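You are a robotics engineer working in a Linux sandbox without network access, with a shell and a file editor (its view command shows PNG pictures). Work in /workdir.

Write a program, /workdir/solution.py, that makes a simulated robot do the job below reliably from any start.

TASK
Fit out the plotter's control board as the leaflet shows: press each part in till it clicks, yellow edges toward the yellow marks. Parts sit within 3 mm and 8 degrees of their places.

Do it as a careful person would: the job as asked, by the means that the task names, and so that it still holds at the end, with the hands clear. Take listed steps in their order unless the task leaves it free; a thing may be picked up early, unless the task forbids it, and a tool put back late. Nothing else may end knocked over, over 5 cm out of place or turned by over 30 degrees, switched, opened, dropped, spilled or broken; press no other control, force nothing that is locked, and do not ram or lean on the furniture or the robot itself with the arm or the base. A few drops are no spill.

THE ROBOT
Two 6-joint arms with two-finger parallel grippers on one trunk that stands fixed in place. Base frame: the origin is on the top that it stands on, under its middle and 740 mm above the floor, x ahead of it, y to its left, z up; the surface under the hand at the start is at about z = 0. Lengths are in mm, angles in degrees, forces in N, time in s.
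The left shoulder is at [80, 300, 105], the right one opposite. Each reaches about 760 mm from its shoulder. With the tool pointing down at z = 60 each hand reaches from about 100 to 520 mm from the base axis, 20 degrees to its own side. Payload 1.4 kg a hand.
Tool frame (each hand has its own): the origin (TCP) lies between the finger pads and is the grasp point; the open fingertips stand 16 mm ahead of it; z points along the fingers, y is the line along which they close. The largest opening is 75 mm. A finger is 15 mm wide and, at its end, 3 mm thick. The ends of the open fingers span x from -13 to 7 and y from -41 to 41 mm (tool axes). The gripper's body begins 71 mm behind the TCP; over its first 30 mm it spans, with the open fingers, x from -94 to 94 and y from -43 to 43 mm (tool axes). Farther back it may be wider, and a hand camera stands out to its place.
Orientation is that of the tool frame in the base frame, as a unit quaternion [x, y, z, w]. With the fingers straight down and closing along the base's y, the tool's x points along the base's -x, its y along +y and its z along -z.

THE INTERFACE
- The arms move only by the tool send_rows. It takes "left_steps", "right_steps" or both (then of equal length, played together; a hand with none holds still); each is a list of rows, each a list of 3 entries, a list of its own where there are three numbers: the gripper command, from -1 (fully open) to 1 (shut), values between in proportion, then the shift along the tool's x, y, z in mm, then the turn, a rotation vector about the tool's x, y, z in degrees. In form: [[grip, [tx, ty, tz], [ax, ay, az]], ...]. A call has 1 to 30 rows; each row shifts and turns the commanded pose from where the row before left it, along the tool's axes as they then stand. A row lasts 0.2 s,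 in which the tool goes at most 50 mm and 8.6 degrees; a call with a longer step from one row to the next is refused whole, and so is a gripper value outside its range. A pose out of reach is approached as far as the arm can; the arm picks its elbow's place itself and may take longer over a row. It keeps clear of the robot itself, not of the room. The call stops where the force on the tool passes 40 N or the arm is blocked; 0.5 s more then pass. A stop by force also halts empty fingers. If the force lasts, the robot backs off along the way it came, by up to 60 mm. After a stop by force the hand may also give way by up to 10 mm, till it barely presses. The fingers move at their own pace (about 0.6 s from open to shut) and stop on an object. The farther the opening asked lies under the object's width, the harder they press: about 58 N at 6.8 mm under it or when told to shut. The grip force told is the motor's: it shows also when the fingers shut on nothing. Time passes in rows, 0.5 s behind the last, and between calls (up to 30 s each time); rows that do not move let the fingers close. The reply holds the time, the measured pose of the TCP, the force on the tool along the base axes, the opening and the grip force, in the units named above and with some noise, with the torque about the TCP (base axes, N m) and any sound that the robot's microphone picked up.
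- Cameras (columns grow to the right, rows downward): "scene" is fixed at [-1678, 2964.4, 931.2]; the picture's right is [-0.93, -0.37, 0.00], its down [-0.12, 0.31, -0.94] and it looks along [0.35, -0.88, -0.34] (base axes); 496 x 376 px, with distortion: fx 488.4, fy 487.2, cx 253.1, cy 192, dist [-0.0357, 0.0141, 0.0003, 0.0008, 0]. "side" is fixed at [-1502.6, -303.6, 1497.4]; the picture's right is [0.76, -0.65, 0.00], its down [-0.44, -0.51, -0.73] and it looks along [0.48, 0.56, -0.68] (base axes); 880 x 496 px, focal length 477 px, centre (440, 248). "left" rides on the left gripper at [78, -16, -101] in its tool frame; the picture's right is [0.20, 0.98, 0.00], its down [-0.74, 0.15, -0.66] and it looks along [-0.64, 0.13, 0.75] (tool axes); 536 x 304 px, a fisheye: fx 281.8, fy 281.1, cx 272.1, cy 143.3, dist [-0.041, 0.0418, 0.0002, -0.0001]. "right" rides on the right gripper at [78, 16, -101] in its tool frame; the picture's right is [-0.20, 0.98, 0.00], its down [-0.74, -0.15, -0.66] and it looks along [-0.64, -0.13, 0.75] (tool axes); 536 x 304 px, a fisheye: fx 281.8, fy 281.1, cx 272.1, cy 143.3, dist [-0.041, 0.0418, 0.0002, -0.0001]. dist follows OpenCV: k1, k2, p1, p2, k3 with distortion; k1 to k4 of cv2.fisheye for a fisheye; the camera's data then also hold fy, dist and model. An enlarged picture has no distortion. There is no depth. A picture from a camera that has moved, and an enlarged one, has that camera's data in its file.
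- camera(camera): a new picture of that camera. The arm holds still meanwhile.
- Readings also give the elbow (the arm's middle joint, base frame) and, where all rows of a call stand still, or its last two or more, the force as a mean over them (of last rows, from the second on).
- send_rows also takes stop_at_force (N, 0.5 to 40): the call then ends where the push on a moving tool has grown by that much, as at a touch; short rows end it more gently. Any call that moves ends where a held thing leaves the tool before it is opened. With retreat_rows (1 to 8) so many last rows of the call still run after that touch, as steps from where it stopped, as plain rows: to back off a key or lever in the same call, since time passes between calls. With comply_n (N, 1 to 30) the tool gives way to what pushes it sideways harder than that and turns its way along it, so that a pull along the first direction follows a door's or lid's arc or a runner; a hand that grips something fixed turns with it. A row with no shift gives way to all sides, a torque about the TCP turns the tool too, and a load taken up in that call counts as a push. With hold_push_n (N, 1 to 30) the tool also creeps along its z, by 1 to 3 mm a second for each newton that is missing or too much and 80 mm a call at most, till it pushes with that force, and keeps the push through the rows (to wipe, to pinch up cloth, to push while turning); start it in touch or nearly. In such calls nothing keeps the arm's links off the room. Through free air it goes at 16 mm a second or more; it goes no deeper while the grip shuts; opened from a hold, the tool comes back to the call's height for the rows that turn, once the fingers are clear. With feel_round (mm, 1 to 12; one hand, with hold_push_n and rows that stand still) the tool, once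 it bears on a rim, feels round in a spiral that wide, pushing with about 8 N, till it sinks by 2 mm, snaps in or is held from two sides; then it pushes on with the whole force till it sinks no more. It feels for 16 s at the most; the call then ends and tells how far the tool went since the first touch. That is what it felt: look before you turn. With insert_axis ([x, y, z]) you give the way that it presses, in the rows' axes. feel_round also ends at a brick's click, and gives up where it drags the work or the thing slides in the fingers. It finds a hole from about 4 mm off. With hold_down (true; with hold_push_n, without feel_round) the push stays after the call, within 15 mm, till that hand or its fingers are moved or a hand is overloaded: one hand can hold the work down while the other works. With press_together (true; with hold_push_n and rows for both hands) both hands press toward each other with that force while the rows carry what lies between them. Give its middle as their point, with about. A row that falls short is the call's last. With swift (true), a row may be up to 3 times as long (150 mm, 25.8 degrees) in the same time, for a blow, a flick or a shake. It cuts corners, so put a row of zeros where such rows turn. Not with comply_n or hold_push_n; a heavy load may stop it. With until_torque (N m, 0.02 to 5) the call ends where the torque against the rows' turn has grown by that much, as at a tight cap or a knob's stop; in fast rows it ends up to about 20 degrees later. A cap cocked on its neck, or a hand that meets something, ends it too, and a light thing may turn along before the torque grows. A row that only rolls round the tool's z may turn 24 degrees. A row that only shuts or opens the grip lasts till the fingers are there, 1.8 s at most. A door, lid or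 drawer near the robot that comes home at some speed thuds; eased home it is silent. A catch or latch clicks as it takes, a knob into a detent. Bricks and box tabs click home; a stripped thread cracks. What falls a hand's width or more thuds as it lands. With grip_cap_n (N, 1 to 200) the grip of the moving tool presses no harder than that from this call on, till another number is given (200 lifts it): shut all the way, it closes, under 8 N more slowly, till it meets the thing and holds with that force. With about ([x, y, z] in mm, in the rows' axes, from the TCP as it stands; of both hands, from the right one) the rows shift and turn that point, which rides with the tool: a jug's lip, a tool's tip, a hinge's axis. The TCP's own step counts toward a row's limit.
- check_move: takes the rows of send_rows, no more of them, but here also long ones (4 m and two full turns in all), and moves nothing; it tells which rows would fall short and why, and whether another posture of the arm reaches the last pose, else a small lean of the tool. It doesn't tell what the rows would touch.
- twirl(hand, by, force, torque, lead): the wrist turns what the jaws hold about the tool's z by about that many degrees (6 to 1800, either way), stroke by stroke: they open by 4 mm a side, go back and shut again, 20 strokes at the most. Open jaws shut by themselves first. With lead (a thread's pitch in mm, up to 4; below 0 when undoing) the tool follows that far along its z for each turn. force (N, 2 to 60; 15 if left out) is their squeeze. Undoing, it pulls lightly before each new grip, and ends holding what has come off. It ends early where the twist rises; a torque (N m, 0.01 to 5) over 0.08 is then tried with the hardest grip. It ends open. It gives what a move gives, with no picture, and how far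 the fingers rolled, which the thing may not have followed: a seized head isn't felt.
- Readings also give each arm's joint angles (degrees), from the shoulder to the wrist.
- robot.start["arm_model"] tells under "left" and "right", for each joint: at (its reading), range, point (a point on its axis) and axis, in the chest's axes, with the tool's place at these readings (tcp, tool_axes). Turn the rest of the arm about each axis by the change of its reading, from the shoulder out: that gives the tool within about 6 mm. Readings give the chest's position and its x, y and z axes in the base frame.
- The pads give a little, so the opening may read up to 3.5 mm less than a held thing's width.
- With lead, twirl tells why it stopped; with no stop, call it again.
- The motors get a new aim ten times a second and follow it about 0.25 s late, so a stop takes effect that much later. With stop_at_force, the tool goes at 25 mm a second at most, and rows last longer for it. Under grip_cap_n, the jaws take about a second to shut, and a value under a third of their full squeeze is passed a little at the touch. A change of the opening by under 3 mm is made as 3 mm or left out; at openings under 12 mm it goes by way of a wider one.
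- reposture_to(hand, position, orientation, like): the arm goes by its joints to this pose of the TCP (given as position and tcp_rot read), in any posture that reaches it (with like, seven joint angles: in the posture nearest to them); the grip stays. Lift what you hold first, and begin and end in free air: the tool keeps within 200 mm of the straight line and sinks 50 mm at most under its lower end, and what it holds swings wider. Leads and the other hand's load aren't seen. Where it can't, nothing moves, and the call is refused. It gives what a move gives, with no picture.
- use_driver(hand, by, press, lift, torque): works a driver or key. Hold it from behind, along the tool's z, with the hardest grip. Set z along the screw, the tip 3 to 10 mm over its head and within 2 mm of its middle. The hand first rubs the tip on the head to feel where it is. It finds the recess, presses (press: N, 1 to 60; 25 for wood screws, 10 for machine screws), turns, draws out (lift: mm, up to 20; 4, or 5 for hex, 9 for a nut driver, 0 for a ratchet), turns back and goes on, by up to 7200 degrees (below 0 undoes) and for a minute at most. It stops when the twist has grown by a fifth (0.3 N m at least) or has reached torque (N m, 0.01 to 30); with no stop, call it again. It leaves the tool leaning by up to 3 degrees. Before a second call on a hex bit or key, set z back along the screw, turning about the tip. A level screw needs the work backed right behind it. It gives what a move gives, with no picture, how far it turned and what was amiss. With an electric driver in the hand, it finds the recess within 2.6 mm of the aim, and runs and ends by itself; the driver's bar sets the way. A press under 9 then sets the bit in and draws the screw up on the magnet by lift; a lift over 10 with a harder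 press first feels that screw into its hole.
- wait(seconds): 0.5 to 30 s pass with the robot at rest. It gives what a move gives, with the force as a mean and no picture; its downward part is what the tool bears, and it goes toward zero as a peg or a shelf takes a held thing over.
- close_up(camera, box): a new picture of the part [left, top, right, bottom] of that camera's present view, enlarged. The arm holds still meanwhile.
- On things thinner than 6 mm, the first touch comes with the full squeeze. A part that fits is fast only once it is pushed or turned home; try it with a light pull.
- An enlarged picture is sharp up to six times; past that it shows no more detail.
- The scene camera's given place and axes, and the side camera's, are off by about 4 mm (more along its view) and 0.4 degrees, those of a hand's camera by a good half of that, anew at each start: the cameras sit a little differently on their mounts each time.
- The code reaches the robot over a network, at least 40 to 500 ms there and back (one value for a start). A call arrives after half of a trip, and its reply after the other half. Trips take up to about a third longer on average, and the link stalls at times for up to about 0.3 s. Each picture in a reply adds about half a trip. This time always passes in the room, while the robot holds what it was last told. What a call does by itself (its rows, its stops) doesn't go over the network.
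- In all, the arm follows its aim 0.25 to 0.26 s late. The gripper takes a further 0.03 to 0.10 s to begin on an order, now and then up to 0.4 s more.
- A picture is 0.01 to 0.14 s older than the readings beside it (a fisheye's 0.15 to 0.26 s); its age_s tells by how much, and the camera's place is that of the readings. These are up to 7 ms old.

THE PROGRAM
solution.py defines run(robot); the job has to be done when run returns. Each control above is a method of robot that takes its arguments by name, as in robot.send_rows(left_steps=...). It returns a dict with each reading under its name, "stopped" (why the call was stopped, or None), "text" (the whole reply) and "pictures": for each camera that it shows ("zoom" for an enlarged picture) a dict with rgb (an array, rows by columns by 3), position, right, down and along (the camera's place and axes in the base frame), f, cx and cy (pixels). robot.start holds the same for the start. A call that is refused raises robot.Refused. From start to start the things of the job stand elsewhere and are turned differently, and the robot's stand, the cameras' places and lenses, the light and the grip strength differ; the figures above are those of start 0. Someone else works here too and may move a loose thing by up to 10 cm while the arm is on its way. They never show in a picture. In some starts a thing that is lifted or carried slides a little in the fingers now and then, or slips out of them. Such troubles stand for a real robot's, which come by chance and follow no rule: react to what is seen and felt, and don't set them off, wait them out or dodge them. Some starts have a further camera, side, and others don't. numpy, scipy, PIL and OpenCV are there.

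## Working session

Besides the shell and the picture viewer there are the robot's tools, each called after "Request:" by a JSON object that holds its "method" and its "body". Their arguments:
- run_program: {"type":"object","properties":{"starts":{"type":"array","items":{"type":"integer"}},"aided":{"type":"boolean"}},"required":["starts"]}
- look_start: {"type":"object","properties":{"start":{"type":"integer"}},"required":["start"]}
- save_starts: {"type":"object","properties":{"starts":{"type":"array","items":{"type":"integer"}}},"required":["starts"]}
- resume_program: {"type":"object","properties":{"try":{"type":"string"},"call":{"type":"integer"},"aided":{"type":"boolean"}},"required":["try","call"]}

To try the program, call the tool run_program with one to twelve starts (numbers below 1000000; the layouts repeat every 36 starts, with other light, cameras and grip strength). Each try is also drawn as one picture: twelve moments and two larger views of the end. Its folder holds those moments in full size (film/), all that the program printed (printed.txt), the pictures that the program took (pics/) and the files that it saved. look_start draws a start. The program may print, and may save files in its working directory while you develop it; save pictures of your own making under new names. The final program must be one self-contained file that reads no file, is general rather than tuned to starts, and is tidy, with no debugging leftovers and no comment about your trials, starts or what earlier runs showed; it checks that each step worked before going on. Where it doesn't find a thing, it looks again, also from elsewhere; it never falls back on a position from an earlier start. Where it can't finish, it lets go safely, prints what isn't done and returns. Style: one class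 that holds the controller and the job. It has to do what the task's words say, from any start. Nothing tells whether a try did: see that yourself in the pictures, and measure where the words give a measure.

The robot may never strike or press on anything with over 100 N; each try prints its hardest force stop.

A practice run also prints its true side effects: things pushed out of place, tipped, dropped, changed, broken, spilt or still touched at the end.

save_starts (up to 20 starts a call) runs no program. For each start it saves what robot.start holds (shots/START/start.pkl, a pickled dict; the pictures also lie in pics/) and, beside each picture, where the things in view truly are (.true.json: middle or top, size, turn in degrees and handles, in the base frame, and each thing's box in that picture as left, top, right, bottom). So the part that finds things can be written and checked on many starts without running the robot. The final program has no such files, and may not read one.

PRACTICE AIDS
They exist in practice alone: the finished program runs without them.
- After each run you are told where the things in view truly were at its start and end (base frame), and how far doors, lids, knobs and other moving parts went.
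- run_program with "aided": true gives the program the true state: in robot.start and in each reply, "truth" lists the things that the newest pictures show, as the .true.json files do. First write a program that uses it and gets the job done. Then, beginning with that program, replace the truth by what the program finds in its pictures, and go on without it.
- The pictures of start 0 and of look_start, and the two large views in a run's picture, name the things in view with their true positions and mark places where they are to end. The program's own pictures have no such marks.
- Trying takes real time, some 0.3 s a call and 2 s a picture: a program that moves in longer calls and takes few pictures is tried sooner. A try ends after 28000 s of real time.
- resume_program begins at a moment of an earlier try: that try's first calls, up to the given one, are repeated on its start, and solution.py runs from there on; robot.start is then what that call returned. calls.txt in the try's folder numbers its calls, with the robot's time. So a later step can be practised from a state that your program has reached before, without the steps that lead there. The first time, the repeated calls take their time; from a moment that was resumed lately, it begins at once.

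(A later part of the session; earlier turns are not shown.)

```bash
cd /workdir; cat src/m_arm.py src/n_look.py
```

```text
# ---------------------------------------------------------------- the controller and the job

class Setback(Exception):
    """A step did not come off."""


NOMINAL = {hand: arm_model(hand) for hand in SIDE}
USUAL_ERRORS = np.array([0, 0, -1, 0, 0, 0, .05, .2, .35, 0, 0, -.6, 0, 0])
ERROR_SPREAD = np.array([1.5, 1.5, 2.5, 3, 3, 3.5, .05, .2, .5, 6, 5, 3, .6, .7])
DEADBAND = np.array([.2, .45, .35, .28, .35, .3])
FIXED = np.array([cuboid((-40, -35, 0), (35, 35, 900))]
                 + [cuboid((0, y - 50, 0), (110, y + 50, 150)) for y in (300, -300)]
                 + [cuboid((15, y - 105, 0), (105, y + 105, 22)) for y in (300, -300)] + [cuboid((-60, -52, 0), (45, 52, 15))])
LEAFLET_ZONE = solid([(x, y, z - BOARD_TOP) for x in (-370, 370) for y, z in ((115, -9), (225, 300), (460, 300), (460, -9))])
PARKED = np.array([5., -30, 105, 75, 90, 0])
LOOKOUT = np.array([45., -5, 105, 70, 90, 0])
CRUISE = 60.
HOVER = 45.
APPROACH = 65.
HANDOVER = 25.


class Fitter:
    def __init__(self, robot):
        self.robot, self.readings, pictures = robot, robot.start, robot.start['pictures']
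        self.random = np.random.default_rng(0)
        self.troubles = Setback, robot.Refused, ValueError, IndexError, cv2.error
        self.arm = {hand: arm_model(hand, USUAL_ERRORS) for hand in SIDE}
        self.command = {hand: self.joints(hand) for hand in SIDE}
        self.sag = {hand: np.zeros(6) for hand in SIDE}
        self.unsure = set(SIDE)
        self.grip = {hand: -1. for hand in SIDE}
        self.lens = {hand: lens_of(pictures[hand]) for hand in SIDE}
        self.mount = {hand: inv(forward(NOMINAL[hand], self.joints(hand))) @ camera_pose(pictures[hand]) for hand in SIDE}
        self.gain = {hand: BENCH / bench_colour([pictures[hand]['rgb']]) for hand in SIDE}
        self.sightings, self.overviews, self.holders, self.parts, self.misses = [], [], {}, [], []
        self.clicked, self.setbacks, self.strokes = False, 0, np.zeros((0, 4, 4))
        self.board = shift(310, 0, BOARD_TOP) @ turn(2, -90)
        self.leaflet = placed(self.board, LEAFLET_ZONE)

    # ------------------------------------------------------------ the arms

    def joints(self, hand):
        rotation = Rotation.from_quat(self.readings[hand + '_tcp_rot']).as_matrix()
        joints = backward(NOMINAL[hand], pose(rotation, self.readings[hand + '_position']))
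        coarse = np.delete(self.readings[hand + '_joint angles'], 2)
        return joints if np.abs(joints - coarse).max() < 1 else coarse

    def tool(self, hand):
        return forward(self.arm[hand], self.joints(hand))

    def width(self, hand):
        return self.readings[hand + '_width']

    def listen(self):
        heard = self.readings.get('heard', '')
        self.clicked = (self.clicked or 'snap' in heard or 'click' in heard) and 'pop' not in heard

    def anchor(self, hand):
        """Sets the command to where the arm stands, since rows are counted from it."""
        joints = self.joints(hand)
        T = forward(NOMINAL[hand], joints)
        self.command[hand] = joints
        with suppress(self.robot.Refused):
            self.readings = self.robot.reposture_to(hand=hand, position=T[:3, 3].tolist(), like=np.insert(joints, 2, 0).tolist(),
                                                    orientation=Rotation.from_matrix(T[:3, :3]).as_quat().tolist())
            self.unsure.discard(hand)

    def rows(self, hand, commands):
        tools = forward(NOMINAL[hand], np.r_[[self.command[hand]], commands])
        return {hand + '_steps': [[self.grip[hand], step[:3, 3].tolist(), twist(step).tolist()]
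                                  for step in inv(tools[:-1]) @ tools[1:]]}

    def send(self, hand, stops, speed=45., **options):
        """Plays joint commands from stop to stop, in rows no longer than speed. Tells whether they all ran."""
        commands = np.concatenate([paced(NOMINAL[hand], a, b, speed) for a, b in zip([self.command[hand], *stops], stops)])
        for part in np.split(commands, range(30, len(commands), 30)):
            rows = self.rows(hand, part)
            near_other = norm(forward(self.arm[hand], part)[:, :3, 3] - self.tool(OTHER[hand])[:3, 3]).min() < 350
            if near_other and len(part) > 4 and 'would meet' in self.robot.check_move(**rows)['text']:
                return False
            self.readings = self.robot.send_rows(**rows, **options)
            self.listen()
            self.command[hand] = part[-1]
            if self.readings['stopped'] or 'out of reach' in self.readings['text']:
                self.command[hand] = self.joints(hand)
                self.unsure.add(hand)
                return False
        return True

    def follow(self, hand, stops):
        """Goes through the given joint angles, with the command ahead by what friction and weight take."""
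        stops = stops + self.sag[hand] + DEADBAND * np.clip(np.diff([self.joints(hand), *stops], axis=0) / .15, -1, 1)
        if not self.send(hand, [*stops, stops[-1]]):
            raise Setback('the arm was stopped on its way')

    def settle(self, hand, goal, tolerance):
        """Creeps up on joint angles till the fingertips are within the tolerance."""
        stuck = np.zeros(6)
        for _ in range(5):
            before = self.joints(hand)
            error = difference(forward(self.arm[hand], goal), self.tool(hand), 10 * Z)
            if norm(error[:3]) < tolerance and norm(error[3:]) < 1.2 * tolerance:
                return
            way = np.sign(goal - before) * (np.abs(goal - before) > tolerance * np.array([.06, .06, .06, .12, .15, .3]))
            lead = np.maximum(way * (self.command[hand] - self.sag[hand] - before), .7 * DEADBAND) + stuck
            self.send(hand, [np.where(way, goal + self.sag[hand] + way * lead, self.command[hand])] * 2)
            stuck = .25 * DEADBAND * (np.abs(self.joints(hand) - before) < .02) * np.abs(way)

    def glide(self, hand, T, speed=12., tolerance=None):
        """Takes the tool along a straight line to a pose nearby."""
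        start = self.tool(hand)
        step = difference(T, start)
        shares = np.linspace(0, 1, int(norm(step[:3]) / speed) + 2)[1:]
        stops = backward(self.arm[hand], np.array([nudge(start, share * step, np.zeros(3)) for share in shares]))
        if slack(self.arm[hand], stops).min() < -1:
            raise Setback('the pose is out of reach')
        self.follow(hand, stops)
        if tolerance:
            self.settle(hand, stops[-1], tolerance)

    def lift(self, hand, rise):
        """Takes the tool straight up, as far as the arm gets."""
        poses = shift(np.outer(np.linspace(0, rise, 12), Z)) @ self.tool(hand)
        reached = np.cumprod(slack(self.arm[hand], backward(self.arm[hand], poses[1:])) > -1).sum()
        self.glide(hand, poses[reached])

    def descend(self, hand, T, tolerance=.5):
        """Goes to a place above a pose, and from there straight down to it."""
        self.travel(hand, backward(self.arm[hand], shift(0, 0, HOVER) @ T))
        self.glide(hand, shift(0, 0, 12) @ T, 12, tolerance)
        self.glide(hand, T, 5, tolerance)

    def wait(self, seconds):
        self.readings = self.robot.wait(seconds=seconds)

    def bear(self, hand, joints, force, rows=1, **options):
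        """Commands the arm so that, at these joint angles, the fingertips bear on something with this force."""
        return self.send(hand, [joints + jacobian(self.arm[hand], joints) @ force / STIFFNESS] * rows, 20, **options)

    def set_width(self, hand, width, **options):
        self.grip[hand] = float(np.clip(1 - 2 * width / OPEN, -1, 1))
        self.send(hand, [self.command[hand]], **options)

    def load(self, hand):
        return next((part for part in self.parts if part.hand == hand), None)

    def arm_solids(self, hand, joints=None):
        upper, fore, wrist, tool = links(self.arm[hand], self.joints(hand) if joints is None else joints)
        return np.r_[placed(tool, gripper_solids(hand, round(self.width(hand), 1))),
                     [placed(wrist, cuboid((-35, -45, -40), (110, 45, 45))), placed(fore, cuboid((0, -40, 0), (275, 40, 95))),
                      placed(upper, cuboid((-35, -45, 0), (35, 45, 300)))]]

    def clearance(self, hand, joints, solids, floor=0., loaded=True):
        """The least gap between the arm with its load and the solids or a level floor, for each set of joint angles."""
        points, part = np.r_[finger_points(round(self.width(hand)))[::7], body_points(hand)], self.load(hand)
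        if part and loaded:
            points = np.r_[points, carry(part.held, part.shape.corners[::3])]
        points, limbs = carry(forward(self.arm[hand], joints), points), arm_points(self.arm[hand], joints)
        return np.min([gap(points, solids).min(-1), points[..., 2].min(-1) - floor, own_room(joints) + min(3 * self.setbacks, 20),
                       gap(limbs[..., 4:, :], solids).min(-1) - 40], 0)

    def furniture(self):
        """The solids of the robot's stand, the leaflet and all that is beside or behind the bench; the board is at its middle."""
        edge = 665 if self.sightings else 425
        beyond = [cuboid((x, -2000, -900), (x + 900, 2000, 2000)) for x in (edge, -edge - 900)] + [cuboid((-900, 450, -900), (900, 2000, 2000))]
        return np.r_[FIXED, placed(self.board, np.array(beyond)), [self.leaflet]]

    def surroundings(self, hand):
        return np.r_[self.furniture(), self.arm_solids(OTHER[hand]) - (0, 0, 0, 25)]

    def route(self, hand, goal):
        """Joint angles to pass through on a free way to the goal."""
        start, solids, arm = self.joints(hand), self.surroundings(hand), self.arm[hand]
        ends = self.clearance(hand, np.array([start, goal]), solids, 55)

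        def free(a, b):
            way = np.linspace(a, b, int(np.abs(b - a).max() / 2.5) + 3)
            tcp = forward(arm, np.r_[way, [start, goal]])[:, :3, 3]
            wanted = np.minimum(15, (ends - 2 + .2 * norm(tcp[:-2, None] - tcp[-2:])).min(1))
            return (self.clearance(hand, way, solids, 55) > wanted).all()

        if free(start, goal):
            return [goal]
        trees = [[start]], [[goal]]
        for count in range(600):
            near_end, far_end = trees[count % 2], trees[1 - count % 2]
            spread = self.random.uniform(2, 10 + count / 4)
            point = (start + self.random.uniform(-.1, 1.1) * (goal - start) if count % 3 else near_end[0][0])
            point = point + spread * (self.random.normal(size=6) - (0, .7, 0, 0, 0, 0))
            if slack(arm, point) > 2:
                near_way, far_way = (min(tree, key=lambda way: norm(way[-1] - point)) for tree in (near_end, far_end))
                if free(near_way[-1], point):
                    near_end.append(near_way + [point])
                    if free(point, far_way[-1]):
                        way = (near_way + [point] + far_way[::-1])[::1 if count % 2 == 0 else -1]
                        for k in range(len(way) - 2, 0, -1):
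                            if free(way[k - 1], way[k + 1]):
                                del way[k]
                        return way[1:]
        raise Setback('there is no free way for the arm')

    def travel(self, hand, goal):
        """Moves through free air to the given joint angles, and notes how far the joints sag there."""
        if slack(self.arm[hand], goal) < -1:
            raise Setback('the pose is out of reach')
        if hand in self.unsure:
            self.anchor(hand)
        stops = [self.joints(hand), *self.route(hand, goal)]
        far = np.abs(goal - stops[0]).max() > 12
        if far:
            self.sag[hand] = np.zeros(6)
        self.follow(hand, stops[1:])
        if far:
            sag = self.command[hand] - self.joints(hand) - DEADBAND * np.clip(goal - stops[-2], -1, 1)
            self.sag[hand] = np.clip(sag - np.clip(sag, -.25, .25), -2, 2)

    def effort(self, hand, joints):
        """Roughly the seconds that it takes to go to these joint angles."""
        return np.abs(joints - self.joints(hand)).max(-1) / 35

    def parking(self, hand):
        options = PARKED - np.outer((55, 40, 25, 10, 0), np.eye(6)[0])
        return options[np.argmax(np.minimum(self.clearance(hand, options, self.furniture(), loaded=False), 30))]

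    def park(self, hand):
        """Takes a hand up and out of the other's way. Where that other hand bars the way, it goes first."""
        if np.abs(self.joints(hand) - self.parking(hand)).max() > 3:
            try:
                self.travel(hand, self.parking(hand))
            except Setback:
                self.travel(OTHER[hand], self.parking(OTHER[hand]))
                self.travel(hand, self.parking(hand))
    # ------------------------------------------------------------ the cameras

    def eye(self, hand):
        return self.tool(hand) @ self.mount[hand]

    def picture(self, hand, target=None, radius=0.):
        """The hand camera's whole view, or a close-up of a ball round the target."""
        if target is None:
            picture = self.robot.camera(camera=hand)['pictures'][hand]
        else:
            point = carry(inv(self.eye(hand)), target)
            half = np.clip(self.lens[hand].focal[0] * radius / norm(point), 36, HEIGHT / 2)
            middle = np.clip(pixels(self.lens[hand], point), half, self.lens[hand].size - half)
            picture = self.robot.close_up(camera=hand, box=np.r_[middle - half, middle + half].tolist())['pictures']['zoom']
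        view = Record(hand=hand, rgb=picture['rgb'], lens=lens_of(picture), width=self.width(hand), gain=self.gain[hand],
                      joints=self.joints(hand), cache={},
                      blockers=np.r_[gripper_solids(hand, 0)[:9], self.arm_solids(OTHER[hand]), self.arm_solids(hand)[-1:], FIXED[:3]])
        return self.update(view)

    def update(self, view):
        """Places a view by the latest calibration."""
        view.tool = forward(self.arm[view.hand], view.joints)
        view.blockers[:9] = placed(view.tool, gripper_solids(view.hand, round(view.width, 1))[:9])
        view.eye = view.tool @ self.mount[view.hand]
        return view

    def postures(self, hand, eyes):
        """The free joint angles that put the camera at some of these poses."""
        joints = backward(self.arm[hand], eyes @ inv(self.mount[hand]))
        joints = joints[slack(self.arm[hand], joints) > 4][:300]
        return joints[self.clearance(hand, joints, self.surroundings(hand), 45) > 12]

    def vantages(self, hand, target, distance, heights=(35, 80), count=1500):
        """Free joint angles at which the camera has the target well before its fingers."""
        height = self.random.uniform(*heights, count)
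        bearing, roll = self.random.uniform(0, 360, (2, count))
        return self.postures(hand, shift(target) @ turn(2, bearing) @ turn(1, 90 + height) @ shift(0, 0, -distance)
                             @ turn(2, roll) @ turn(0, -14))

    def sees(self, hand, joints, points):
        """Which points the camera has in plain view at these joint angles."""
        eye = forward(self.arm[hand], joints) @ self.mount[hand]
        local = carry(inv(eye), points)
        seen = (local[:, 2] > 50) & within(self.lens[hand], pixels(self.lens[hand], local), 5)
        solids = np.r_[self.arm_solids(hand, joints)[[*range(9), -1]], FIXED, [self.leaflet], self.arm_solids(OTHER[hand])[8:]]
        seen[seen] = ~hidden(eye[:3, 3], points[seen], solids, 2)
        return seen

    # ------------------------------------------------------------ calibration

    def calibrate_mount(self, hand):
        """Finds where the camera sits on the hand from the look of the open fingers."""
        self.set_width(hand, OPEN)
        view = self.picture(hand, carry(self.tool(hand), 5 * Z), 56)
        fingers = finger_outline(view.width, self.mount[hand][:3, 3])
        fit = max((refine(fingers, [view], belief(view.tool, 3, .15), view.tool @ shift(.75 * a, b, .65 * a), (10, 8, 5, 3, 2, 2))
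                   for a in (-3, -1, 1, 3) for b in (-3, -1, 1, 3)), key=lambda found: found.fit)
        if fit.fit > .55:
            self.mount[hand] = inv(fit.T) @ view.eye
        return fit.fit > .55

    def note_board(self, view, board):
        """Takes a sight of the board into the arms' errors and the board's place."""
        self.sightings.append((view.hand, view.joints, inv(view.eye) @ board))
        seen = {hand: [s for s in self.sightings if s[0] == hand] for hand in SIDE}

        def misfit(x):
            errors = []
            for hand, own in zip(SIDE, x[3:].reshape(2, -1)):
                errors.append((own - USUAL_ERRORS) / ERROR_SPREAD)
                if seen[hand]:
                    _, joints, boards = map(np.array, zip(*seen[hand]))
                    boards = forward(arm_model(hand, own), joints) @ self.mount[hand] @ boards
                    errors.append((difference(boards, shift(*x[:2], BOARD_TOP) @ turn(2, x[2])) / np.repeat([1, .22], 3)).ravel())
            return np.concatenate(errors)

        guess = np.r_[board[:2, 3], twist(board)[2], self.arm['left'].errors, self.arm['right'].errors]
        x = least_squares(misfit, guess, loss='soft_l1', f_scale=2, max_nfev=15, x_scale='jac').x
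        self.board = shift(*x[:2], BOARD_TOP) @ turn(2, x[2])
        self.leaflet = placed(self.board, LEAFLET_ZONE)
        self.arm = {hand: arm_model(hand, own) for hand, own in zip(SIDE, x[3:].reshape(2, -1))}
        self.update(view)

    def sight_board(self, view, spreads):
        """Looks for the board in a view, and learns from it if it shows well."""
        shape = board_shape()
        for angle in (0, 0, 0) if self.sightings else (0, 40, -40, 0, 20, -20, 55, -55):
            start = swarm(*top_tints(shape, M.pcb), [view], self.board @ turn(2, angle), spreads, self.random, size=2000, rounds=8)
            found = refine(shape, [view], belief(start, 30, 10), reaches=(8, 6, 4, 3, 2, 2))
            if found.fit > .58 and found.count > 600:
                self.note_board(view, found.T)
                return True
        return False

    def draw_in(self, hand):
        """Takes a hand up and back before the arm turns, as nothing is known yet of what is round it."""
        self.anchor(hand)
        self.follow(hand, np.array([np.r_[self.joints(hand)[0], PARKED[1:]], PARKED]))

    def look_out(self, hand):
        """Takes a first look at the board, from between the arms if it shows from there."""
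        for heading in (0, 20, -20, -35):
            joints = LOOKOUT + (heading, 0, 0, 0, 0, 0)
            if heading >= 0 or self.clearance(hand, joints, self.furniture()) > 0:
                self.travel(hand, joints)
                self.overviews.append(self.picture(hand))
                if self.sight_board(self.overviews[-1], (25, 25, 12, 3, 3, 4) if self.sightings else (50, 150, 10, 2, 2, 8)):
                    return True
        self.park(hand)
        return False

    def calibrate_arm(self, hand):
        """Looks at the board from postures that are unlike each other."""
        self.park(OTHER[hand])
        for distance in (270, 210, 300, 200, 260, 240, 280, 330):
            earlier = np.array([joints for by, joints, _ in self.sightings if by == hand])
            options = self.vantages(hand, self.board[:3, 3], distance)
            if len(earlier) < 5 and len(options):
                novelty = norm((options[:, None] - earlier) * (1, 1, 1, 1, 1, .4)).min(1)
                with suppress(Setback):
                    self.travel(hand, options[np.argmax(novelty - 15 * self.effort(hand, options))])
                    self.overviews.append(self.picture(hand, self.board[:3, 3], 150))
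                    self.sight_board(self.overviews[-1], (6, 6, 5, 1, 1, 1))
                    self.overviews[-1].cache.clear()
                    if distance > 250:
                        self.overviews.append(self.picture(hand))
        self.park(hand)

    def calibrate(self):
        for hand in SIDE:
            mounted = self.calibrate_mount(hand)
            self.draw_in(hand)
            if not mounted:
                self.calibrate_mount(hand)
        waiting = list(SIDE)
        for hand in 2 * waiting:
            if hand in waiting and self.look_out(hand):
                self.calibrate_arm(hand)
                waiting.remove(hand)
        if waiting:
            raise Setback('the board is not to be seen')
```

```bash
cd /workdir; cat src/p_parts.py
```

```text
    # ------------------------------------------------------------ planning how to hold a part

    def access(self, hand, shape, T, ways, play, solids, force=0):
        """The cost for a hand to come down with each of some grasps on a part at T, and to press it with a force;
        infinite where it can't."""
        arm, tools, cost = self.arm[hand], T @ ways.tool, np.full(len(ways.width), np.inf)
        k = np.nonzero((tools[:, 2, 2] < -.6) & (np.abs(tools[:, 2, 1]) < .5))[0]
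        joints = backward(arm, np.array([tools[k], shift(0, 0, headroom(shape, T)) @ tools[k]]))
        reach = slack(arm, joints).min(0)
        k, joints, reach = k[reach > 1.5], joints[:, reach > 1.5], reach[reach > 1.5]
        if len(k):
            space = np.minimum(*(room(hand, tools[k], ways.width[k] + extra, solids) for extra in (play, -1.5)))
            fits = space > np.clip(1.1 - .4 * self.setbacks, -2, .3)
            k, joints, reach, space = k[fits], joints[:, fits], reach[fits], space[fits]
            free = self.clearance(hand, joints, self.furniture(), -99, False).min(0)
            weakness = np.maximum(force - strength(arm, joints[0]), 0)
            cost[k] = np.where(free > 2, 10 / np.maximum(space, .3) + 10 * np.maximum(-space, 0) + 60 / reach + 60 / np.maximum(free, 2)
                               + 8 * (1 + tools[k, 2, 2]) + 60 * tools[k, 2, 1] ** 2 + 3 * weakness + .3 * weakness ** 2, np.inf)
        return cost

    def placing(self, hand, part, ways, goals):
        """The cost of setting a part down at each goal with each grasp."""
        solids, seated = self.things(part), goals[:, 2, 3] > BOARD_TOP
        sights = unit((goals[:, None] @ ways.tool @ self.mount[hand])[..., :3, 3] - goals[:, None, :3, 3])
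        return (np.array([self.access(hand, part.shape, goal, ways, 6, solids, force) for goal, force in zip(goals, 27 * seated)])
                + 60 * np.maximum(.6 - sights[..., 2], 0) * seated[:, None])

    def relays(self, part, goals, count=50):
        """For each hand, some grasps to take a part over with, and what it costs from there to bring it to a goal."""
        ways = grasps(part.kind)
        last = {hand: cheapest(ways, self.placing(hand, part, ways, goals).min(0), count, self.random) for hand in SIDE}
        relays = {}
        for hand in SIDE:
            between, final = cheapest(ways, 0, min(count, 150), self.random), some(last[OTHER[hand]], slice(100))
            between.cost += HANDOVER + (passing(part.shape, hand, between, final) + final.cost).min(1, initial=np.inf)
            relays[hand] = Record(**{name: np.r_[values, vars(between)[name]] for name, values in vars(last[hand]).items()})
        return relays

    def prospects(self, hand, part, ways, goals, relays):
        """What it costs to bring a part from each grasp to a goal: at once, and by way of each of the other hand's relays."""
        onward = relays[OTHER[hand]]
        return self.placing(hand, part, ways, goals).min(0), HANDOVER + passing(part.shape, hand, ways, onward) + onward.cost

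    def grounded(self, part):
        """A lying part's pose, raised or lowered onto what seems to bear it."""
        corners, heights = carry(part.T, part.shape.corners), np.arange(-9, 9, .5)
        points = corners[corners[:, 2] < corners[:, 2].min() + 2] + heights[:, None, None] * Z
        clear = np.minimum(gap(points, near(self.things(part), middle(part), 60)), points[..., 2]).min(1) > -.1
        return shift(0, 0, min(heights[1:][clear[1:] & ~clear[:-1]], key=abs, default=0)) @ part.T

    def pickup(self, part, goals, relays, count=60):
        """The cost, hand and grasp of the best way to pick a part up. The choice is the more varied, the more went wrong."""
        ways, solids, best = grasps(part.kind), self.things(part), (np.inf, None, None)
        holder = self.holder_of(part)
        for hand in SIDE:
            cost = self.access(hand, part.shape, self.grounded(part), ways, 5, solids)
            if holder is not None:
                cost += 2 * max(norm((holder - self.arm[OTHER[hand]].base)[:2, 3]) - 610, 0)
            options = cheapest(ways, cost, 400, self.random, 4)
            direct = cheapest(options, self.placing(hand, part, options, goals).min(0), 1, self.random, .3 + 2 * self.setbacks)
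            others = cheapest(ways, cost, count, self.random, 2 + self.setbacks)
            others.cost += self.prospects(hand, part, others, goals, relays)[1].min(1, initial=np.inf)
            for choice in direct, others:
                if choice.cost.min(initial=np.inf) < best[0]:
                    best = choice.cost.min(), hand, some(choice, choice.cost.argmin())
        return best

    def pokes(self, hand, points, lean, solids, paths=np.zeros((1, 1, 3))):
        """Poses in which the shut fingertips come down on some of these points and can slide along the paths from there.
        Returns the points' indices, the poses and their joint angles."""
        bearing, tilt, roll = self.random.uniform(0, (360, lean, 360), (len(points), 3)).T
        tools = shift(points) @ turn(2, bearing) @ turn(1, 180 - tilt) @ turn(2, roll) @ shift(-1, 0, -TIP)
        tools[:, 2, 3] = points[:, 2] - (tools[:, 2, :3] @ finger_points(0).T).min(1)
        stations = shift(paths) @ tools
        joints = backward(self.arm[hand], np.r_[stations, shift(0, 0, HOVER) @ stations[[0, -1]]])
        k = np.nonzero(slack(self.arm[hand], joints).min(0) > 3)[0]
        k = k[own_room(joints[:, k]).min(0) > -20][:500]
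        k = k[self.clearance(hand, joints[:, k], self.surroundings(hand), -99).min(0) > 2]
        for station in stations:
            k = k[room(hand, shift(0, 0, 2.5) @ station[k], np.zeros(len(k)), solids) > 1.5] if len(k) else k
        if not len(k):
            raise Setback('there is no room for the fingers')
        return k, tools[k], joints[0, k]

    # ------------------------------------------------------------ taking, passing and setting down

    def track(self, hand, part, shift_error, turn_error):
        """Takes a close look at a part that the hand is about to take."""
        view = self.masked(self.picture(hand, middle(part), part.shape.radius + 3 * shift_error + 4), part)
        if part.hand:
            view.blockers[9:21] = placed(part.T @ inv(part.held), gripper_solids(part.hand, round(part.width, 1)))
        found = rated(part.shape, view, part.T, shift_error + 1, turn_error + 2)
        if not found.good and not (found.fit > .6 and found.count > 80):
            found = hypotheses(part.kind, view, middle(part))[0]
            part.sure = found.good and norm(difference(found.T, part.T)[3:]) < 25
            if not part.sure:
                raise Setback('the part is not where it was')
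        if not note(part, found, view, loosened(part, shift_error, turn_error)):
            raise Setback('the part lies the other way round')

    def inspect(self, hand, part, errors=(1.5, .4, 1.5, 1.5, 5, 1.5)):
        """Looks how a part sits in the fingers, given the errors along the tool's axes. False if it is the other way round."""
        part.T = self.tool(hand) @ part.held
        view = self.masked(self.picture(hand, middle(part), part.shape.radius + 8), part)
        axes = np.kron(np.eye(2), view.tool[:3, :3])
        for doubt in (1, 3):
            known = Record(T=view.tool @ part.held, weight=axes @ np.diag((doubt * np.array(errors)) ** -2.) @ axes.T)
            found = scored(part.shape, view, hunt(part.shape, view, known))
            if found.good or found.fit > .55 and found.count > 80:
                same = note(part, found, view, loosened(known, 3, 3))
                part.held = inv(view.tool) @ part.T
                return same
        return True

    def check_hold(self, part):
        if self.width(part.hand) < part.width - min(3.5, part.width / 2):
            part.T, part.hand, part.sure = self.tool(part.hand) @ part.held, None, False
            raise Setback('the part has left the fingers')

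    def clasp(self, hand, part, way):
        """Shuts the fingers on a part, and checks by their gap that they have it. One in the other hand is tugged at first."""
        arrived = norm(difference(self.tool(hand), part.T @ way.tool)[:3]) < 4
        if arrived:
            self.set_width(hand, 0)
        if arrived and part.hand:
            joints = self.joints(hand)
            for force in (5, 0):
                self.bear(hand, joints, -force * self.tool(hand)[:3, 2], 2)
        if not (arrived and -2.4 < self.width(hand) - way.width < (0 if part.hand else 1.2)):
            self.set_width(hand, max(way.width + 7, self.width(hand) + 7 * arrived))
            self.glide(hand, self.tool(hand) @ shift(0, 0, -45))
            part.sure = False
            raise Setback('the fingers did not shut on the part')
        held = inv(self.tool(hand)) @ part.T
        held[1, 3] += (carry(inv(way.tool), part.shape.centre) - carry(held, part.shape.centre))[1]
        part.hand, part.held, part.width, part.misses = hand, held, self.width(hand), 0

    def take(self, hand, part, way):
        """Picks a lying part up."""
        tool, openings = part.T @ way.tool, np.minimum(way.width + np.array([14., 10, 7, 5]), OPEN)
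        space = room(hand, np.array([self.grounded(part) @ way.tool] * 4), openings, self.things(part))
        up, rise = unit(Z - tool[2, 1] * tool[:3, 1]), headroom(part.shape, part.T)
        self.park(OTHER[hand])
        self.set_width(hand, openings[np.argmax(np.minimum(space, openings / 5 - way.width / 5))])
        self.travel(hand, backward(self.arm[hand], shift(0, 0, rise) @ tool))
        self.track(hand, part, 2, 1)
        self.glide(hand, shift(14 * up) @ part.T @ way.tool)
        self.track(hand, part, .7, .4)
        self.settle(hand, backward(self.arm[hand], shift(14 * up) @ part.T @ way.tool), 1)
        if carry(part.T @ way.tool, finger_points(0))[:, 2].min() < lowest(part.shape, part.T) + 2.5:
            self.glide(hand, shift(5 * up) @ part.T @ way.tool, 5, .5)
            self.glide(hand, shift(-2 * up) @ part.T @ way.tool, 5)
        else:
            self.glide(hand, part.T @ way.tool, 5, .5)
        self.clasp(hand, part, way)
        height, part.moves = self.tool(hand)[2, 3], 0
        try:
            self.unnest(part)
            self.lift(hand, height + rise - self.tool(hand)[2, 3])
            if self.tool(hand)[2, 3] < height + rise - 12:
                raise Setback('the part does not come up')
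        except Setback:
            part.sure = False
            self.let_go(part)
            raise
        self.check_hold(part)
        self.inspect(hand, part)

    def meeting(self, giver, part, way):
        """The giver's joint angles at which the other hand can come up to the part and the giver can draw back."""
        taker, count = OTHER[giver], 15000
        poses = pose(Rotation.random(count, self.random).as_matrix(), self.random.uniform((240, -90, 130), (400, 90, 260), (count, 3)))
        strokes = shift(np.outer((0, -.5, -1), APPROACH * Z))[:, None]
        joints = {giver: backward(self.arm[giver], poses @ inv(part.held) @ strokes), taker: backward(self.arm[taker], poses @ way.tool @ strokes)}
        reach = np.min([slack(self.arm[hand], joints[hand]) for hand in SIDE], (0, 1))
        best = np.inf, None
        for k in np.nonzero(reach > 6)[0][:80]:
            free = min(self.clearance(hand, joints[hand][:, k], self.furniture(), 60).min() for hand in SIDE)
            spacing = min(gap(arm_points(self.arm[hand], joints[hand][0, k]), self.arm_solids(OTHER[hand], joints[OTHER[hand]][0, k])).min()
                          for hand in SIDE)
            cost = 200 / reach[k] + 200 / max(free, 1) + 600 / max(spacing - 50, 1) + sum(self.effort(hand, joints[hand][0, k]) for hand in SIDE)
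            if free > 12 and spacing > 65 and cost < best[0]:
                best = cost, joints[giver][0, k]
        return best[1]

    def hand_over(self, part, way, joints):
        """Passes a part to the other hand, with the giver at these joint angles."""
        giver, taker, width = part.hand, OTHER[part.hand], part.width
        self.park(taker)
        self.set_width(taker, way.width + 10)
        self.travel(giver, joints)
        self.check_hold(part)
        self.inspect(giver, part, (1, .4, 1, 1, 3, 1))
        try:
            self.travel(taker, backward(self.arm[taker], part.T @ way.tool @ shift(0, 0, -APPROACH)))
            self.track(taker, part, 4, 1.5)
            for distance in (30, 14):
                self.glide(taker, part.T @ way.tool @ shift(0, 0, -distance))
                with suppress(Setback):
                    self.track(taker, part, .7, .4)
            self.glide(taker, part.T @ way.tool @ shift(0, 0, -14), 5, 1)
            before = self.tool(giver)
            self.glide(taker, part.T @ way.tool, 5, .5)
            part.T = self.tool(giver) @ inv(before) @ part.T
            self.clasp(taker, part, way)
        except Setback:
            self.back_off(taker, part)
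            raise
        self.set_width(giver, width + 9)
        self.back_off(giver, part)
        self.check_hold(part)
        self.inspect(taker, part)

    def back_off(self, hand, part):
        """Draws an empty hand back from a part in the other one."""
        distance = APPROACH - norm(self.tool(hand)[:3, 3] - middle(part))
        if distance > 0:
            self.glide(hand, self.tool(hand) @ shift(0, 0, -distance))
        self.park(hand)

    def let_go(self, part):
        """Opens the fingers just enough and draws them up from a part that stands by itself."""
        hand, part.T = part.hand, self.tool(part.hand) @ part.held
        self.anchor(hand)
        self.set_width(hand, part.width + 6.5)
        part.hand, part.weight = None, belief(part.T, 2, 4).weight
        self.lift(hand, headroom(part.shape, part.T))

    def resting_places(self, part, count):
        """Poses in which a part would lie by itself on the bare bench top, with room round it."""
        places = carry(self.board, self.random.uniform((-330, -175, 2 - BOARD_TOP), (330, 135, 2 - BOARD_TOP), (600, 3)))
        places = places[gap(places + 4 * Z, np.r_[self.things(part), self.furniture()]) > 45][:count]
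        rests = resting_poses(part.kind)
        return shift(places) @ turn(2, self.random.uniform(0, 360, len(places))) @ rests[np.arange(len(places)) % len(rests)]

    def set_aside(self, part):
        """Lays the held part on the bench top: so that it lies steadily, or else as it hangs from the fingers."""
        hand, goals, way = part.hand, self.resting_places(part, 200), one_way(inv(part.held), part.width + .8)
        hanging = shift(goals[:, :3, 3]) @ turn(2, self.random.uniform(0, 360, len(goals))) @ turn(0, 180) @ part.held
        hanging[:, 2, 3] += 2 - np.minimum(lowest(part.shape, hanging), (hanging @ way.tool[0])[:, 2, 3] - TIP)
        cost = self.placing(hand, part, way, np.r_[goals, hanging])[:, 0] + np.repeat([0, 60], len(goals))
        if not np.isfinite(cost.min(initial=np.inf)):
            raise Setback('there is no place to lay the part')
        self.park(OTHER[hand])
        self.descend(hand, shift(-Z) @ np.r_[goals, hanging][np.argmin(cost + self.random.uniform(0, 3, len(cost)))] @ way.tool[0], 1)
        self.let_go(part)
        part.sure = False

    def pass_on(self, part, onward, costs):
        """Hands the part over with the best grasp for which both arms can meet. Tells whether there was one."""
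        order = np.argsort(costs + 2 * self.setbacks * self.random.gumbel(size=len(costs)))
        for k in order[:min(12, np.isfinite(costs).sum())]:
            joints = self.meeting(part.hand, part, some(onward, k))
            if joints is not None:
                self.hand_over(part, some(onward, k), joints)
                return True
        return False

    def best_push(self, part):
        """The hand, its pose and its path to push a part to more open ground, or at least to none that is worse."""
        T, solids, count = self.grounded(part), self.things(part), 3000
        corners, ways = carry(T, part.shape.corners), turn(2, self.random.uniform(0, 360, count))[:, :3, 0]
        moves, centre = ways * self.random.uniform(20, 60, (count, 1)), carry(T, part.shape.centre)
        starts = centre + ways * (((corners - centre) @ ways.T).min(0) - self.random.uniform(7, 12, count))[:, None]
        starts[:, 2] = corners[:, 2].min() + self.random.uniform(0, .4, count) * (np.ptp(corners[:, 2]) - 4)
        swept = corners + np.linspace(0, 1, 6)[1:, None, None, None] * moves[:, None] + 2 * Z
        ends, around = np.r_[[centre], centre + moves], near(np.r_[solids, self.furniture()], centre, 130)
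        out = np.hypot(ends[:, 0] - 60, np.abs(ends[:, 1]) - 300)
        cramp = (np.maximum(np.abs(out - 300) - 100, 0) + np.maximum(100 - ends[:, 0], 0) - gap(ends + 4 * Z, around).clip(0, 45)) / 2
        cost = cramp[1:] + 20 * (gap(swept, around).min((0, 2)) < 0) + self.random.gumbel(size=count)
        order, paths = np.argsort(cost), np.linspace(0, 1, 4)[:, None, None] * (moves + 7 * ways)
        for batch in np.array_split(order[cramp[1:][order] < cramp[0] + 4], 6):
            options, batch = [], np.tile(batch, 8000 // max(len(batch), 1))
            for hand in SIDE:
                with suppress(Setback):
                    k, tools, _ = self.pokes(hand, starts[batch], 60, solids, paths[:, batch])
                    clear = gap(carry(tools, finger_points(0)), placed(T, part.shape.solids)).min(1) > 3
                    options += [(cost[i] + 8 * tool[2, 2], hand, tool, paths[-1, i]) for i, tool in zip(batch[k[clear]], tools[clear])]
            if options:
                return min(options, key=lambda option: option[0])[1:]
        raise Setback(f'the {part.kind} is out of reach')

    def shove(self, part):
        """Pushes away a part that lies where it can't be taken."""
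        for hand in SIDE:
            self.park(hand)
            self.set_width(hand, 0)
        hand, tool, path = self.best_push(part)
        self.travel(hand, backward(self.arm[hand], shift(0, 0, HOVER) @ tool))
        before, part.sure = middle(part), False
        with suppress(Setback):
            self.track(hand, part, 3, 1.5)
        tool = shift(middle(part) - before) @ tool
        self.descend(hand, tool)
        part.T, part.sure = shift(path) @ part.T, False
        self.glide(hand, shift(path) @ tool, 4)
        self.glide(hand, shift(.9 * path + HOVER * Z) @ tool)
```

```bash
cd /workdir; cat src/q_fit.py src/z_run.py; cat src/h_grasp.py
```

```text
    # ------------------------------------------------------------ fitting parts

    def watch(self, part, T):
        """Brings the other camera to where it sees the held part at T, across the line of sight of the hand's own.
        Returns the hands whose cameras have it in view."""
        hand, other, point = part.hand, OTHER[part.hand], carry(T, part.shape.centre)
        low, high = backward(self.arm[hand], shift(np.outer((0, 30), Z)) @ T @ inv(part.held))
        postures = np.array([low, high, low - 30 * jacobian(self.arm[hand], low) @ Z / STIFFNESS])
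        arm, raised = self.arm_solids(hand, low), self.arm_solids(hand, high)
        own, corners = unit(point - carry(T @ inv(part.held), self.mount[hand][:3, 3])), carry(T, part.shape.corners)
        options = np.concatenate([self.vantages(other, point, distance, (18, 60), 2500) for distance in (215, 270, 340, 420)])
        options = options[(self.clearance(other, options, np.r_[arm, raised]) > 32) & (apart(other, options, postures) > 30)]
        eyes, solids = (forward(self.arm[other], options) @ self.mount[other])[:, :3, 3], np.r_[arm, near(self.lying(), point, 60)]
        cost = 30 * (unit(point - eyes) @ own) ** 2 + norm(point - eyes) / 30 + self.effort(other, options)
        best = np.argsort(cost)[:120]
        cost = cost[best] + [40 * hidden(eye, corners, solids, -.5).mean() for eye in eyes[best]]
        for k in best[np.argsort(cost)[:3]]:
            with suppress(Setback):
                self.travel(other, options[k])
                return hand, other
        return hand,

    def sight_socket(self, hand, seat):
        """A close look at a socket, and the board's place as this hand finds it."""
        view = self.picture(hand, carry(self.board @ seat, 12 * Z), 62)
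        masked = self.masked(view, with_board=False)
        found = refine(board_shape(), [masked], belief(self.board, 2.5, .4), reaches=(14, 10, 6, 4, 3, 2))
        if found.fit < .5:
            found = hunt(board_shape(), masked, belief(self.board, 4, .6))
        if found.fit < .45:
            raise Setback('the socket is not to be seen')
        return view, found.T

    def on_board(self, view, board, part):
        """The view with the board and the other parts as things that may hide this one."""
        view = self.masked(view, part, False)
        view.blockers = np.r_[view.blockers, near(placed(board, board_shape().solids), middle(part), 45)]
        return view

    def sight_fit(self, part, seat, hands, doubt=1):
        """Finds with these hands' cameras how the part sits in the fingers, and where its seat is for the hand that has it."""
        (own, board), views = self.sight_socket(part.hand, seat), []
        for hand in hands[1:]:
            with suppress(Setback):
                other, seen = self.sight_socket(hand, seat)
                other.eye = board @ inv(seen) @ other.eye
                views.append(other)
        known = belief(own.tool @ part.held, doubt, 1.5 * doubt)
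        part.T = known.T
        views = [self.on_board(view, board, part) for view in (own, *views)]
        found = refine(part.shape, views, known, reaches=(8, 5, 3, 2, 2))
        if doubt > 1 or found.fit < .6:
            for first, second in itertools.permutations(views * 2 if len(views) == 1 else views):
                start = hunt(part.shape, second, loosened(hunt(part.shape, first, known), 1.5, 1.5)).T
                found = max(found, refine(part.shape, views, known, start, (5, 3, 2, 2)), key=lambda each: each.fit)
        if found.fit < .45:
            raise Setback('the part does not sit in the fingers as it should')
        part.T = found.T
        same = all(right_way_round(part, part.T, view) for view in views)
        part.held = inv(own.tool) @ part.T
        if not same:
            raise Setback('the part is the wrong way round')
        return board @ seat

    def land(self, part, goal, drifts, tolerance):
        """Sets the held part on its socket's rim, again and again till it comes to stand right above the goal.
        Each aim allows for the drifts that there were before."""
        hand, foot, rim = part.hand, part.held[:3, 3], KINDS[part.kind].shoulder
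        for count in range(16):
            aim = nudge(shift(rim * Z) @ goal @ inv(part.held), -np.mean(drifts, 0) * (1, 1, 0, 1, 1, 1), foot)
            rise = carry(aim, foot)[2] + 3 - carry(self.tool(hand), foot)[2]
            self.follow(hand, backward(self.arm[hand], np.array([shift(rise * Z) @ self.tool(hand), shift(3 * Z) @ aim, aim])))
            self.bear(hand, self.joints(hand), -6 * Z, 2)
            drifts.append(difference(self.tool(hand), aim, foot))
            part.T = self.tool(hand) @ part.held
            if astray(part, goal) < tolerance + .04 * count:
                return

    def press(self, hand):
        """Presses straight down, ever harder, till there is a click."""
        start = self.tool(hand)
        for force in np.unique(np.minimum((14, 22, 28, 34), strength(self.arm[hand], self.joints(hand)))):
            joints = backward(self.arm[hand], shift((self.tool(hand) - start)[2, 3] * Z) @ start)
            if not self.bear(hand, joints, -force * Z, 4) or self.clicked:
                break
        self.anchor(hand)

    def insert(self, part, step, seat):
        """Brings the held part over its socket and presses it in."""
        hand, rim, goal = part.hand, KINDS[part.kind].shoulder, self.board @ seat
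        self.park(OTHER[hand])
        self.travel(hand, backward(self.arm[hand], shift(0, 0, headroom(part.shape, goal)) @ goal @ inv(part.held)))
        self.check_hold(part)
        if not self.inspect(hand, part, (1, .4, 1, 1, 3, 1)):
            raise Setback('the part is the wrong way round')
        hands = self.watch(part, shift(0, 0, rim) @ goal)
        self.glide(hand, shift(0, 0, rim + 14) @ goal @ inv(part.held))
        goal, self.clicked = self.sight_fit(part, seat, hands, 2), False
        aim, aside, presses = shift(0, 0, rim + 3) @ goal @ inv(part.held), np.zeros(2), 0
        self.glide(hand, aim, 5)
        drifts = [difference(self.tool(hand), aim, part.held[:3, 3])]
        for count in range(12):
            self.land(part, shift(*aside, 0) @ goal, drifts, .5 if count else .8)
            goal = self.sight_fit(part, seat, hands)
            if astray(part, shift(*aside, 0) @ goal) < .75 + .06 * count or entered(part, goal):
                self.press(hand)
                goal = goal if self.clicked else self.sight_fit(part, seat, hands, 2)
                if self.clicked or presses and entered(part, goal):
                    self.let_go(part)
                    return self.confirm(part, step, seat)
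                presses += 1
                aside = (.3 + .15 * presses) * unit(self.random.normal(0, .4, 2) - (part.T - goal)[:2, 3])
            if presses > 5:
                break
        self.lift(hand, HOVER)
        raise Setback(f'the {part.kind} does not go in')

    def confirm(self, part, step, seat):
        """Looks whether a part that has clicked sits home in its socket. Otherwise it counts as loose, to be taken anew."""
        eyes = []
        for _ in range(4 * self.clicked):
            view, board = self.sight_socket(self.face(middle(part), eyes), seat)
            found = rated(part.shape, self.on_board(view, board, part), board @ seat @ shift(Z), (.5, .5, 2), 3)
            error = inv(board @ seat) @ found.T
            if found.good and norm(error[:3, 3]) < 2.5 and error[2, 2] > np.cos(np.radians(6)):
                part.T, part.step = self.board @ seat, step
                return
            eyes.append(view.eye[:3, 3])
        raise Setback(f'the {part.kind} does not sit in its socket')

    # ------------------------------------------------------------ the job

    def in_the_way(self, goal, part):
        """A loose part that lies too near to where another is to go."""
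        corners = carry(goal, np.r_[part.shape.corners, [part.shape.centre]])
        return next((other for other in self.loose() if other is not part
                     and min(gap(corners, placed(other.T, other.shape.solids)).min(),
                             gap(carry(other.T, other.shape.corners), placed(goal, part.shape.solids)).min()) < 12), None)

    def deliver(self, part, step):
        """Makes the next move with a held part: fits it, or gets a better hold for that."""
        seats, way = seats_of(*STEPS[step]), one_way(inv(part.held), part.width + .8)
        part.moves += 1
        if part.moves > 6:
            return self.set_aside(part)
        goals = self.board @ seats
        direct = self.placing(part.hand, part, way, goals)[:, 0] + 25 * part.misses
        if direct.min() > 45:
            relays = self.relays(part, goals, 800)
            costs = self.prospects(part.hand, part, way, goals, relays)[1][0]
            if costs.min(initial=np.inf) < direct.min() and self.pass_on(part, relays[OTHER[part.hand]], costs):
                return
        if direct.min() > 100:
            return self.set_aside(part)
        part.misses += 1
        self.insert(part, step, seats[direct.argmin()])

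    def fetch(self, choice, goals):
        """Takes the handiest of some parts for a goal. Where none can be brought there, moves one to a better place."""
        for count, places in (60, goals), (250, goals), (60, self.resting_places(choice[0], 12)):
            relays = self.relays(choice[0], places, count)
            (_, hand, way), part = min(((self.pickup(part, places, relays, count), part) for part in choice), key=lambda plan: plan[0][0])
            if hand and self.setbacks % 5 < 4:
                return self.take(hand, part, way)
        self.setbacks += 1
        self.shove(part)

    def advance(self, step):
        """Makes the next move toward one of the leaflet's steps."""
        kind, goals = STEPS[step][0], self.board @ seats_of(*STEPS[step])
        held = next((part for part in self.parts if part.hand), None)
        choice = [part for part in self.loose() if part.kind == kind]
        stuck = [part for part in self.loose() if self.jammed(part)]
        if held:
            wanted = held.kind == kind and not self.in_the_way(goals[0], held)
            return self.deliver(held, step) if wanted else self.set_aside(held)
        if stuck:
            return self.ease(min(stuck, key=lambda part: way_out(part.kind, inv(self.board) @ part.T)))
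        if not choice:
            self.search()
            raise Setback(f'no {kind} is to be found')
        other = self.in_the_way(goals[0], new_part(kind, goals[0]))
        if other and other.kind != kind:
            return self.fetch([other], self.resting_places(other, 12))
        self.fetch([other] if other else choice, goals)

    def recover(self):
        """Lifts the hands clear and looks again for the parts that are in doubt."""
        for hand in SIDE:
            if hand in self.unsure:
                self.anchor(hand)
            rise = CRUISE + 10 - self.tool(hand)[2, 3]
            if rise > 12:
                with suppress(Setback):
                    self.lift(hand, rise)
        doubtful = [part for part in self.loose() if not part.sure]
        for part in doubtful:
            self.forget(part)
        for part in doubtful:
            with suppress(Setback):
                found = self.examine(np.minimum(middle(part), (np.inf, np.inf, 30)), [part.kind], ())[0]
                if found:
                    self.study(found)
        if doubtful and self.missing():
            self.search(middle(doubtful[0]))

    def accomplish(self, step):
        """Works toward a step till it is done, and tries anew after setbacks."""
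        self.setbacks = 0
        for _ in range(200):
            if any(part.step == step for part in self.parts):
                return
            try:
                self.recover()
                self.advance(step)
            except self.troubles:
                self.setbacks += 1
                if self.setbacks > 20:
                    raise
        raise Setback(f'the {STEPS[step][0]} gets no nearer to its socket')

    def finish(self):
        """Leaves the hands empty and clear."""
        for _ in range(3):
            with suppress(*self.troubles):
                for part in self.parts:
                    if part.hand:
                        self.set_aside(part)
        for hand in SIDE:
            for _ in range(3):
                with suppress(*self.troubles):
                    self.park(hand)

    def work(self):
        try:
            self.calibrate()
            self.search()
            for step in range(len(STEPS)):
                self.accomplish(step)
        except self.troubles as trouble:
            print('Stopped:', trouble)
        self.finish()
        for step in sorted(set(range(len(STEPS))) - {part.step for part in self.parts}):
            print(f'Not done: step {step + 1}, the {STEPS[step][0]}.')
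def run(robot):
    Fitter(robot).work()
# ---------------------------------------------------------------- ways to hold a part

def grasps_along(shape, axis):
    """For grasps that close along an axis, yields the tool's pose, the width held, a cost for how loosely it is held,
    and how far the fingertips reach over what they touch."""
    across = [axis - 2, axis - 1]
    low, high = shape.low[:, across], shape.high[:, across]
    cells = grid(*(np.arange(a + .4, b, 1.) for a, b in zip(low.min(0), high.max(0))))
    covers = (np.abs(2 * cells[:, None] - low - high) < np.maximum(high - low, 1.05)).all(2)
    cells, covers = cells[covers.any(1)], covers[covers.any(1)]
    sturdy = covers & ((shape.high - shape.low).min(1) > 1) & (shape.material[:-1] != M.pins)
    tops, bottoms = (np.array([np.where(blocks, end, -99).max(1) for blocks in (covers, sturdy)], 'f4')
                     for end in (shape.high[:, axis], -shape.low[:, axis]))
    for sign, angle in itertools.product((1, -1), np.radians(np.arange(0, 360, 15))):
        y, z = sign * np.eye(3)[axis], np.array([np.cos(angle), np.sin(angle)]) @ np.eye(3)[across]
        R = np.array([np.cross(y, z), y, z]).T
        flat, centre = (cells @ R[across][:, ::2]).astype('f4'), shape.centre @ R
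        depths = np.arange(flat[:, 1].min() - TIP + 3.2, flat[:, 1].max() - 8)
        places = grid(centre[0] + np.arange(-15, 14, 3.), depths).astype('f4')
        px, pz = np.moveaxis(flat - places[:, None], -1, 0)
        inset = np.minimum(np.minimum(6.8 - px, TIP - pz), (px + 5 + .8 * (TIP - pz)) * .78)
        top, bottom = (np.where(inset > -1.3, ends[0], -99).max(1) for ends in (tops, bottoms))
        touch = (inset > 1) & (pz > -6) & (tops[1] > top[:, None] - .8) & (bottoms[1] > bottom[:, None] - .8)
        area = touch.sum(1) + 1e-6
        middle = touch @ cells / area[:, None]
        radius = np.sqrt(np.abs(touch @ (cells ** 2).sum(1) / area - (middle ** 2).sum(1))) * np.minimum(area / 40, 1) ** .3
        cost = (4 * np.maximum(4.4 - radius, 0) ** 2 + .02 * norm(middle - shape.centre[across]) ** 2
                + .12 * ((touch * px).sum(1) / area) ** 2 + 60 / area)
        overlap = np.where(touch, TIP + .5 - pz, 0).max(1)
        for width in np.unique(top + bottom):
            costs = np.where(top + bottom == width, cost, np.inf).reshape(-1, len(depths))
            shallower = np.minimum.accumulate(np.c_[np.full(len(costs), 26), costs[:, :-1]], 1)
            for k in np.flatnonzero(costs < shallower - 1):
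                yield pose(R, np.eye(3)[axis] * (top[k] - bottom[k]) / 2 + R[:, ::2] @ places[k]), float(width), cost[k], overlap[k]


@lru_cache(None)
def grasps(kind):
    """The ways to hold a part, in its own frame."""
    rows = [row for axis in range(1 if kind == 'knob' else 3) for row in grasps_along(part_shape(kind), axis)]
    if kind == 'knob':
        rows = [(turn(2, angle) @ tool, width, cost + tool[1, 3] ** 2, overlap)
                for tool, width, cost, overlap in rows if abs(tool[1, 3] + 9 * tool[1, 2]) < 2 for angle in range(0, 180, 30)]
    return Record(**dict(zip(('tool', 'width', 'cost', 'overlap'), map(np.array, zip(*rows)))))


def some(ways, index):
    return Record(**{name: values[index] for name, values in vars(ways).items()})


def cheapest(ways, cost, count, random, variety=2.):
    """A varied choice of the grasps with the least cost, which is added to their own."""
    total = ways.cost + cost
    index = np.argsort(total + variety * random.gumbel(size=len(total)))[:min(count, np.isfinite(total).sum())]
    return some(Record(**{**vars(ways), 'cost': total}), index)


def one_way(tool, width):
    return Record(tool=tool[None], width=np.array([width]), cost=np.zeros(1))


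def hand_points(hand, tools, widths):
    """Points on the fingers and the gripper's body for several poses and openings."""
    points = np.r_[finger_points(0), body_points(hand)]
    sides = np.r_[np.repeat([.5, -.5], len(finger_points(0)) // 2), np.zeros(len(body_points(hand)))]
    return carry(tools, points + np.multiply.outer(widths, sides)[..., None] * Y)


def reserve(hand):
    """How much farther off than its fingertips each of the hand's points is to keep."""
    return np.clip(.1 * (4 - hand_points(hand, np.eye(4), 0)[:, 2]), 0, 8)


def near(solids, point, distance):
    return solids[(solids @ np.r_[point, 1]).max(1) < distance]


def room(hand, tools, widths, solids):
    """The least gap between the hand and the solids or the bench top."""
    points, extra = hand_points(hand, tools, widths), reserve(hand)
    tips, middle = extra < 2.1, tools[:, :3, 3].mean(0)
    spread = norm(tools[:, :3, 3] - middle).max()
    gaps = np.concatenate([gap(points[:, which], near(solids, middle, spread + distance)) for which, distance in ((tips, 55), (~tips, 190))], 1)
    return np.minimum((gaps - np.r_[extra[tips], extra[~tips]]).min(1), (points[..., 2] - extra + 1.5).min(1))


def screened(shape, hand, ways, eye):
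    """For each grasp, the share of the part that the hand's fingers hide from an eye."""
    corners = shape.centre + .9 * grid(*zip(shape.low.min(0) - shape.centre, shape.high.max(0) - shape.centre))
    points = carry(inv(ways.tool), (corners + np.multiply.outer((3, 8, 16, 30, 50), unit(eye - corners))).reshape(-1, 3))
    points[..., 1] = np.abs(points[..., 1]) - ways.width[:, None] / 2
    return (gap(points, gripper_solids(hand, 0)[:8:2]) < 0).reshape(len(points), 5, 8).any(1).mean(1)


def passing(shape, giver, giving, taking):
    """For each grasp of the giver and each of the other hand, the cost of passing a part between them."""
    taker, cost = OTHER[giver], np.full((len(giving.width), len(taking.width)), np.inf)
    inner, extra = hand_points(giver, np.eye(4), 0)[:, 1:2] == 0, 1.5 * reserve(giver)
    points = np.where(inner, *(hand_points(giver, giving.tool, giving.width + play) for play in (-1, 4))).astype('f4')
    tips = extra < 3.1
    for k, (tool, width) in enumerate(zip(taking.tool, taking.width)):
        solids = placed(tool, gripper_solids(taker, round(width) - 1))
        solids = np.r_[solids, placed(tool, gripper_solids(taker, round(width) + 10)[:8])]
        index = np.nonzero(giving.tool[:, :3, 2] @ tool[:3, 2] < .3)[0]
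        space = (gap(points[index][:, tips], solids[[0, 1, 2, 3, 12, 13, 14, 15]]) - extra[tips]).min(1)
        index, space = index[space > 1], space[space > 1]
        space = np.minimum(space, (gap(points[index][:, ~tips], solids) - extra[~tips]).min(1))
        index, space = index[space > 1], space[space > 1]
        unseen = screened(shape, giver, some(giving, index), carry(tool, np.array([78., 0, -130])))
        cost[index, k] = (20 / space + 4 * (1 + giving.tool[index, :3, 2] @ tool[:3, 2]) + 60 * np.maximum(unseen - .25, 0)
                          + 2 * max(7.5 - taking.overlap[k], 0) ** 2)
    return cost
```

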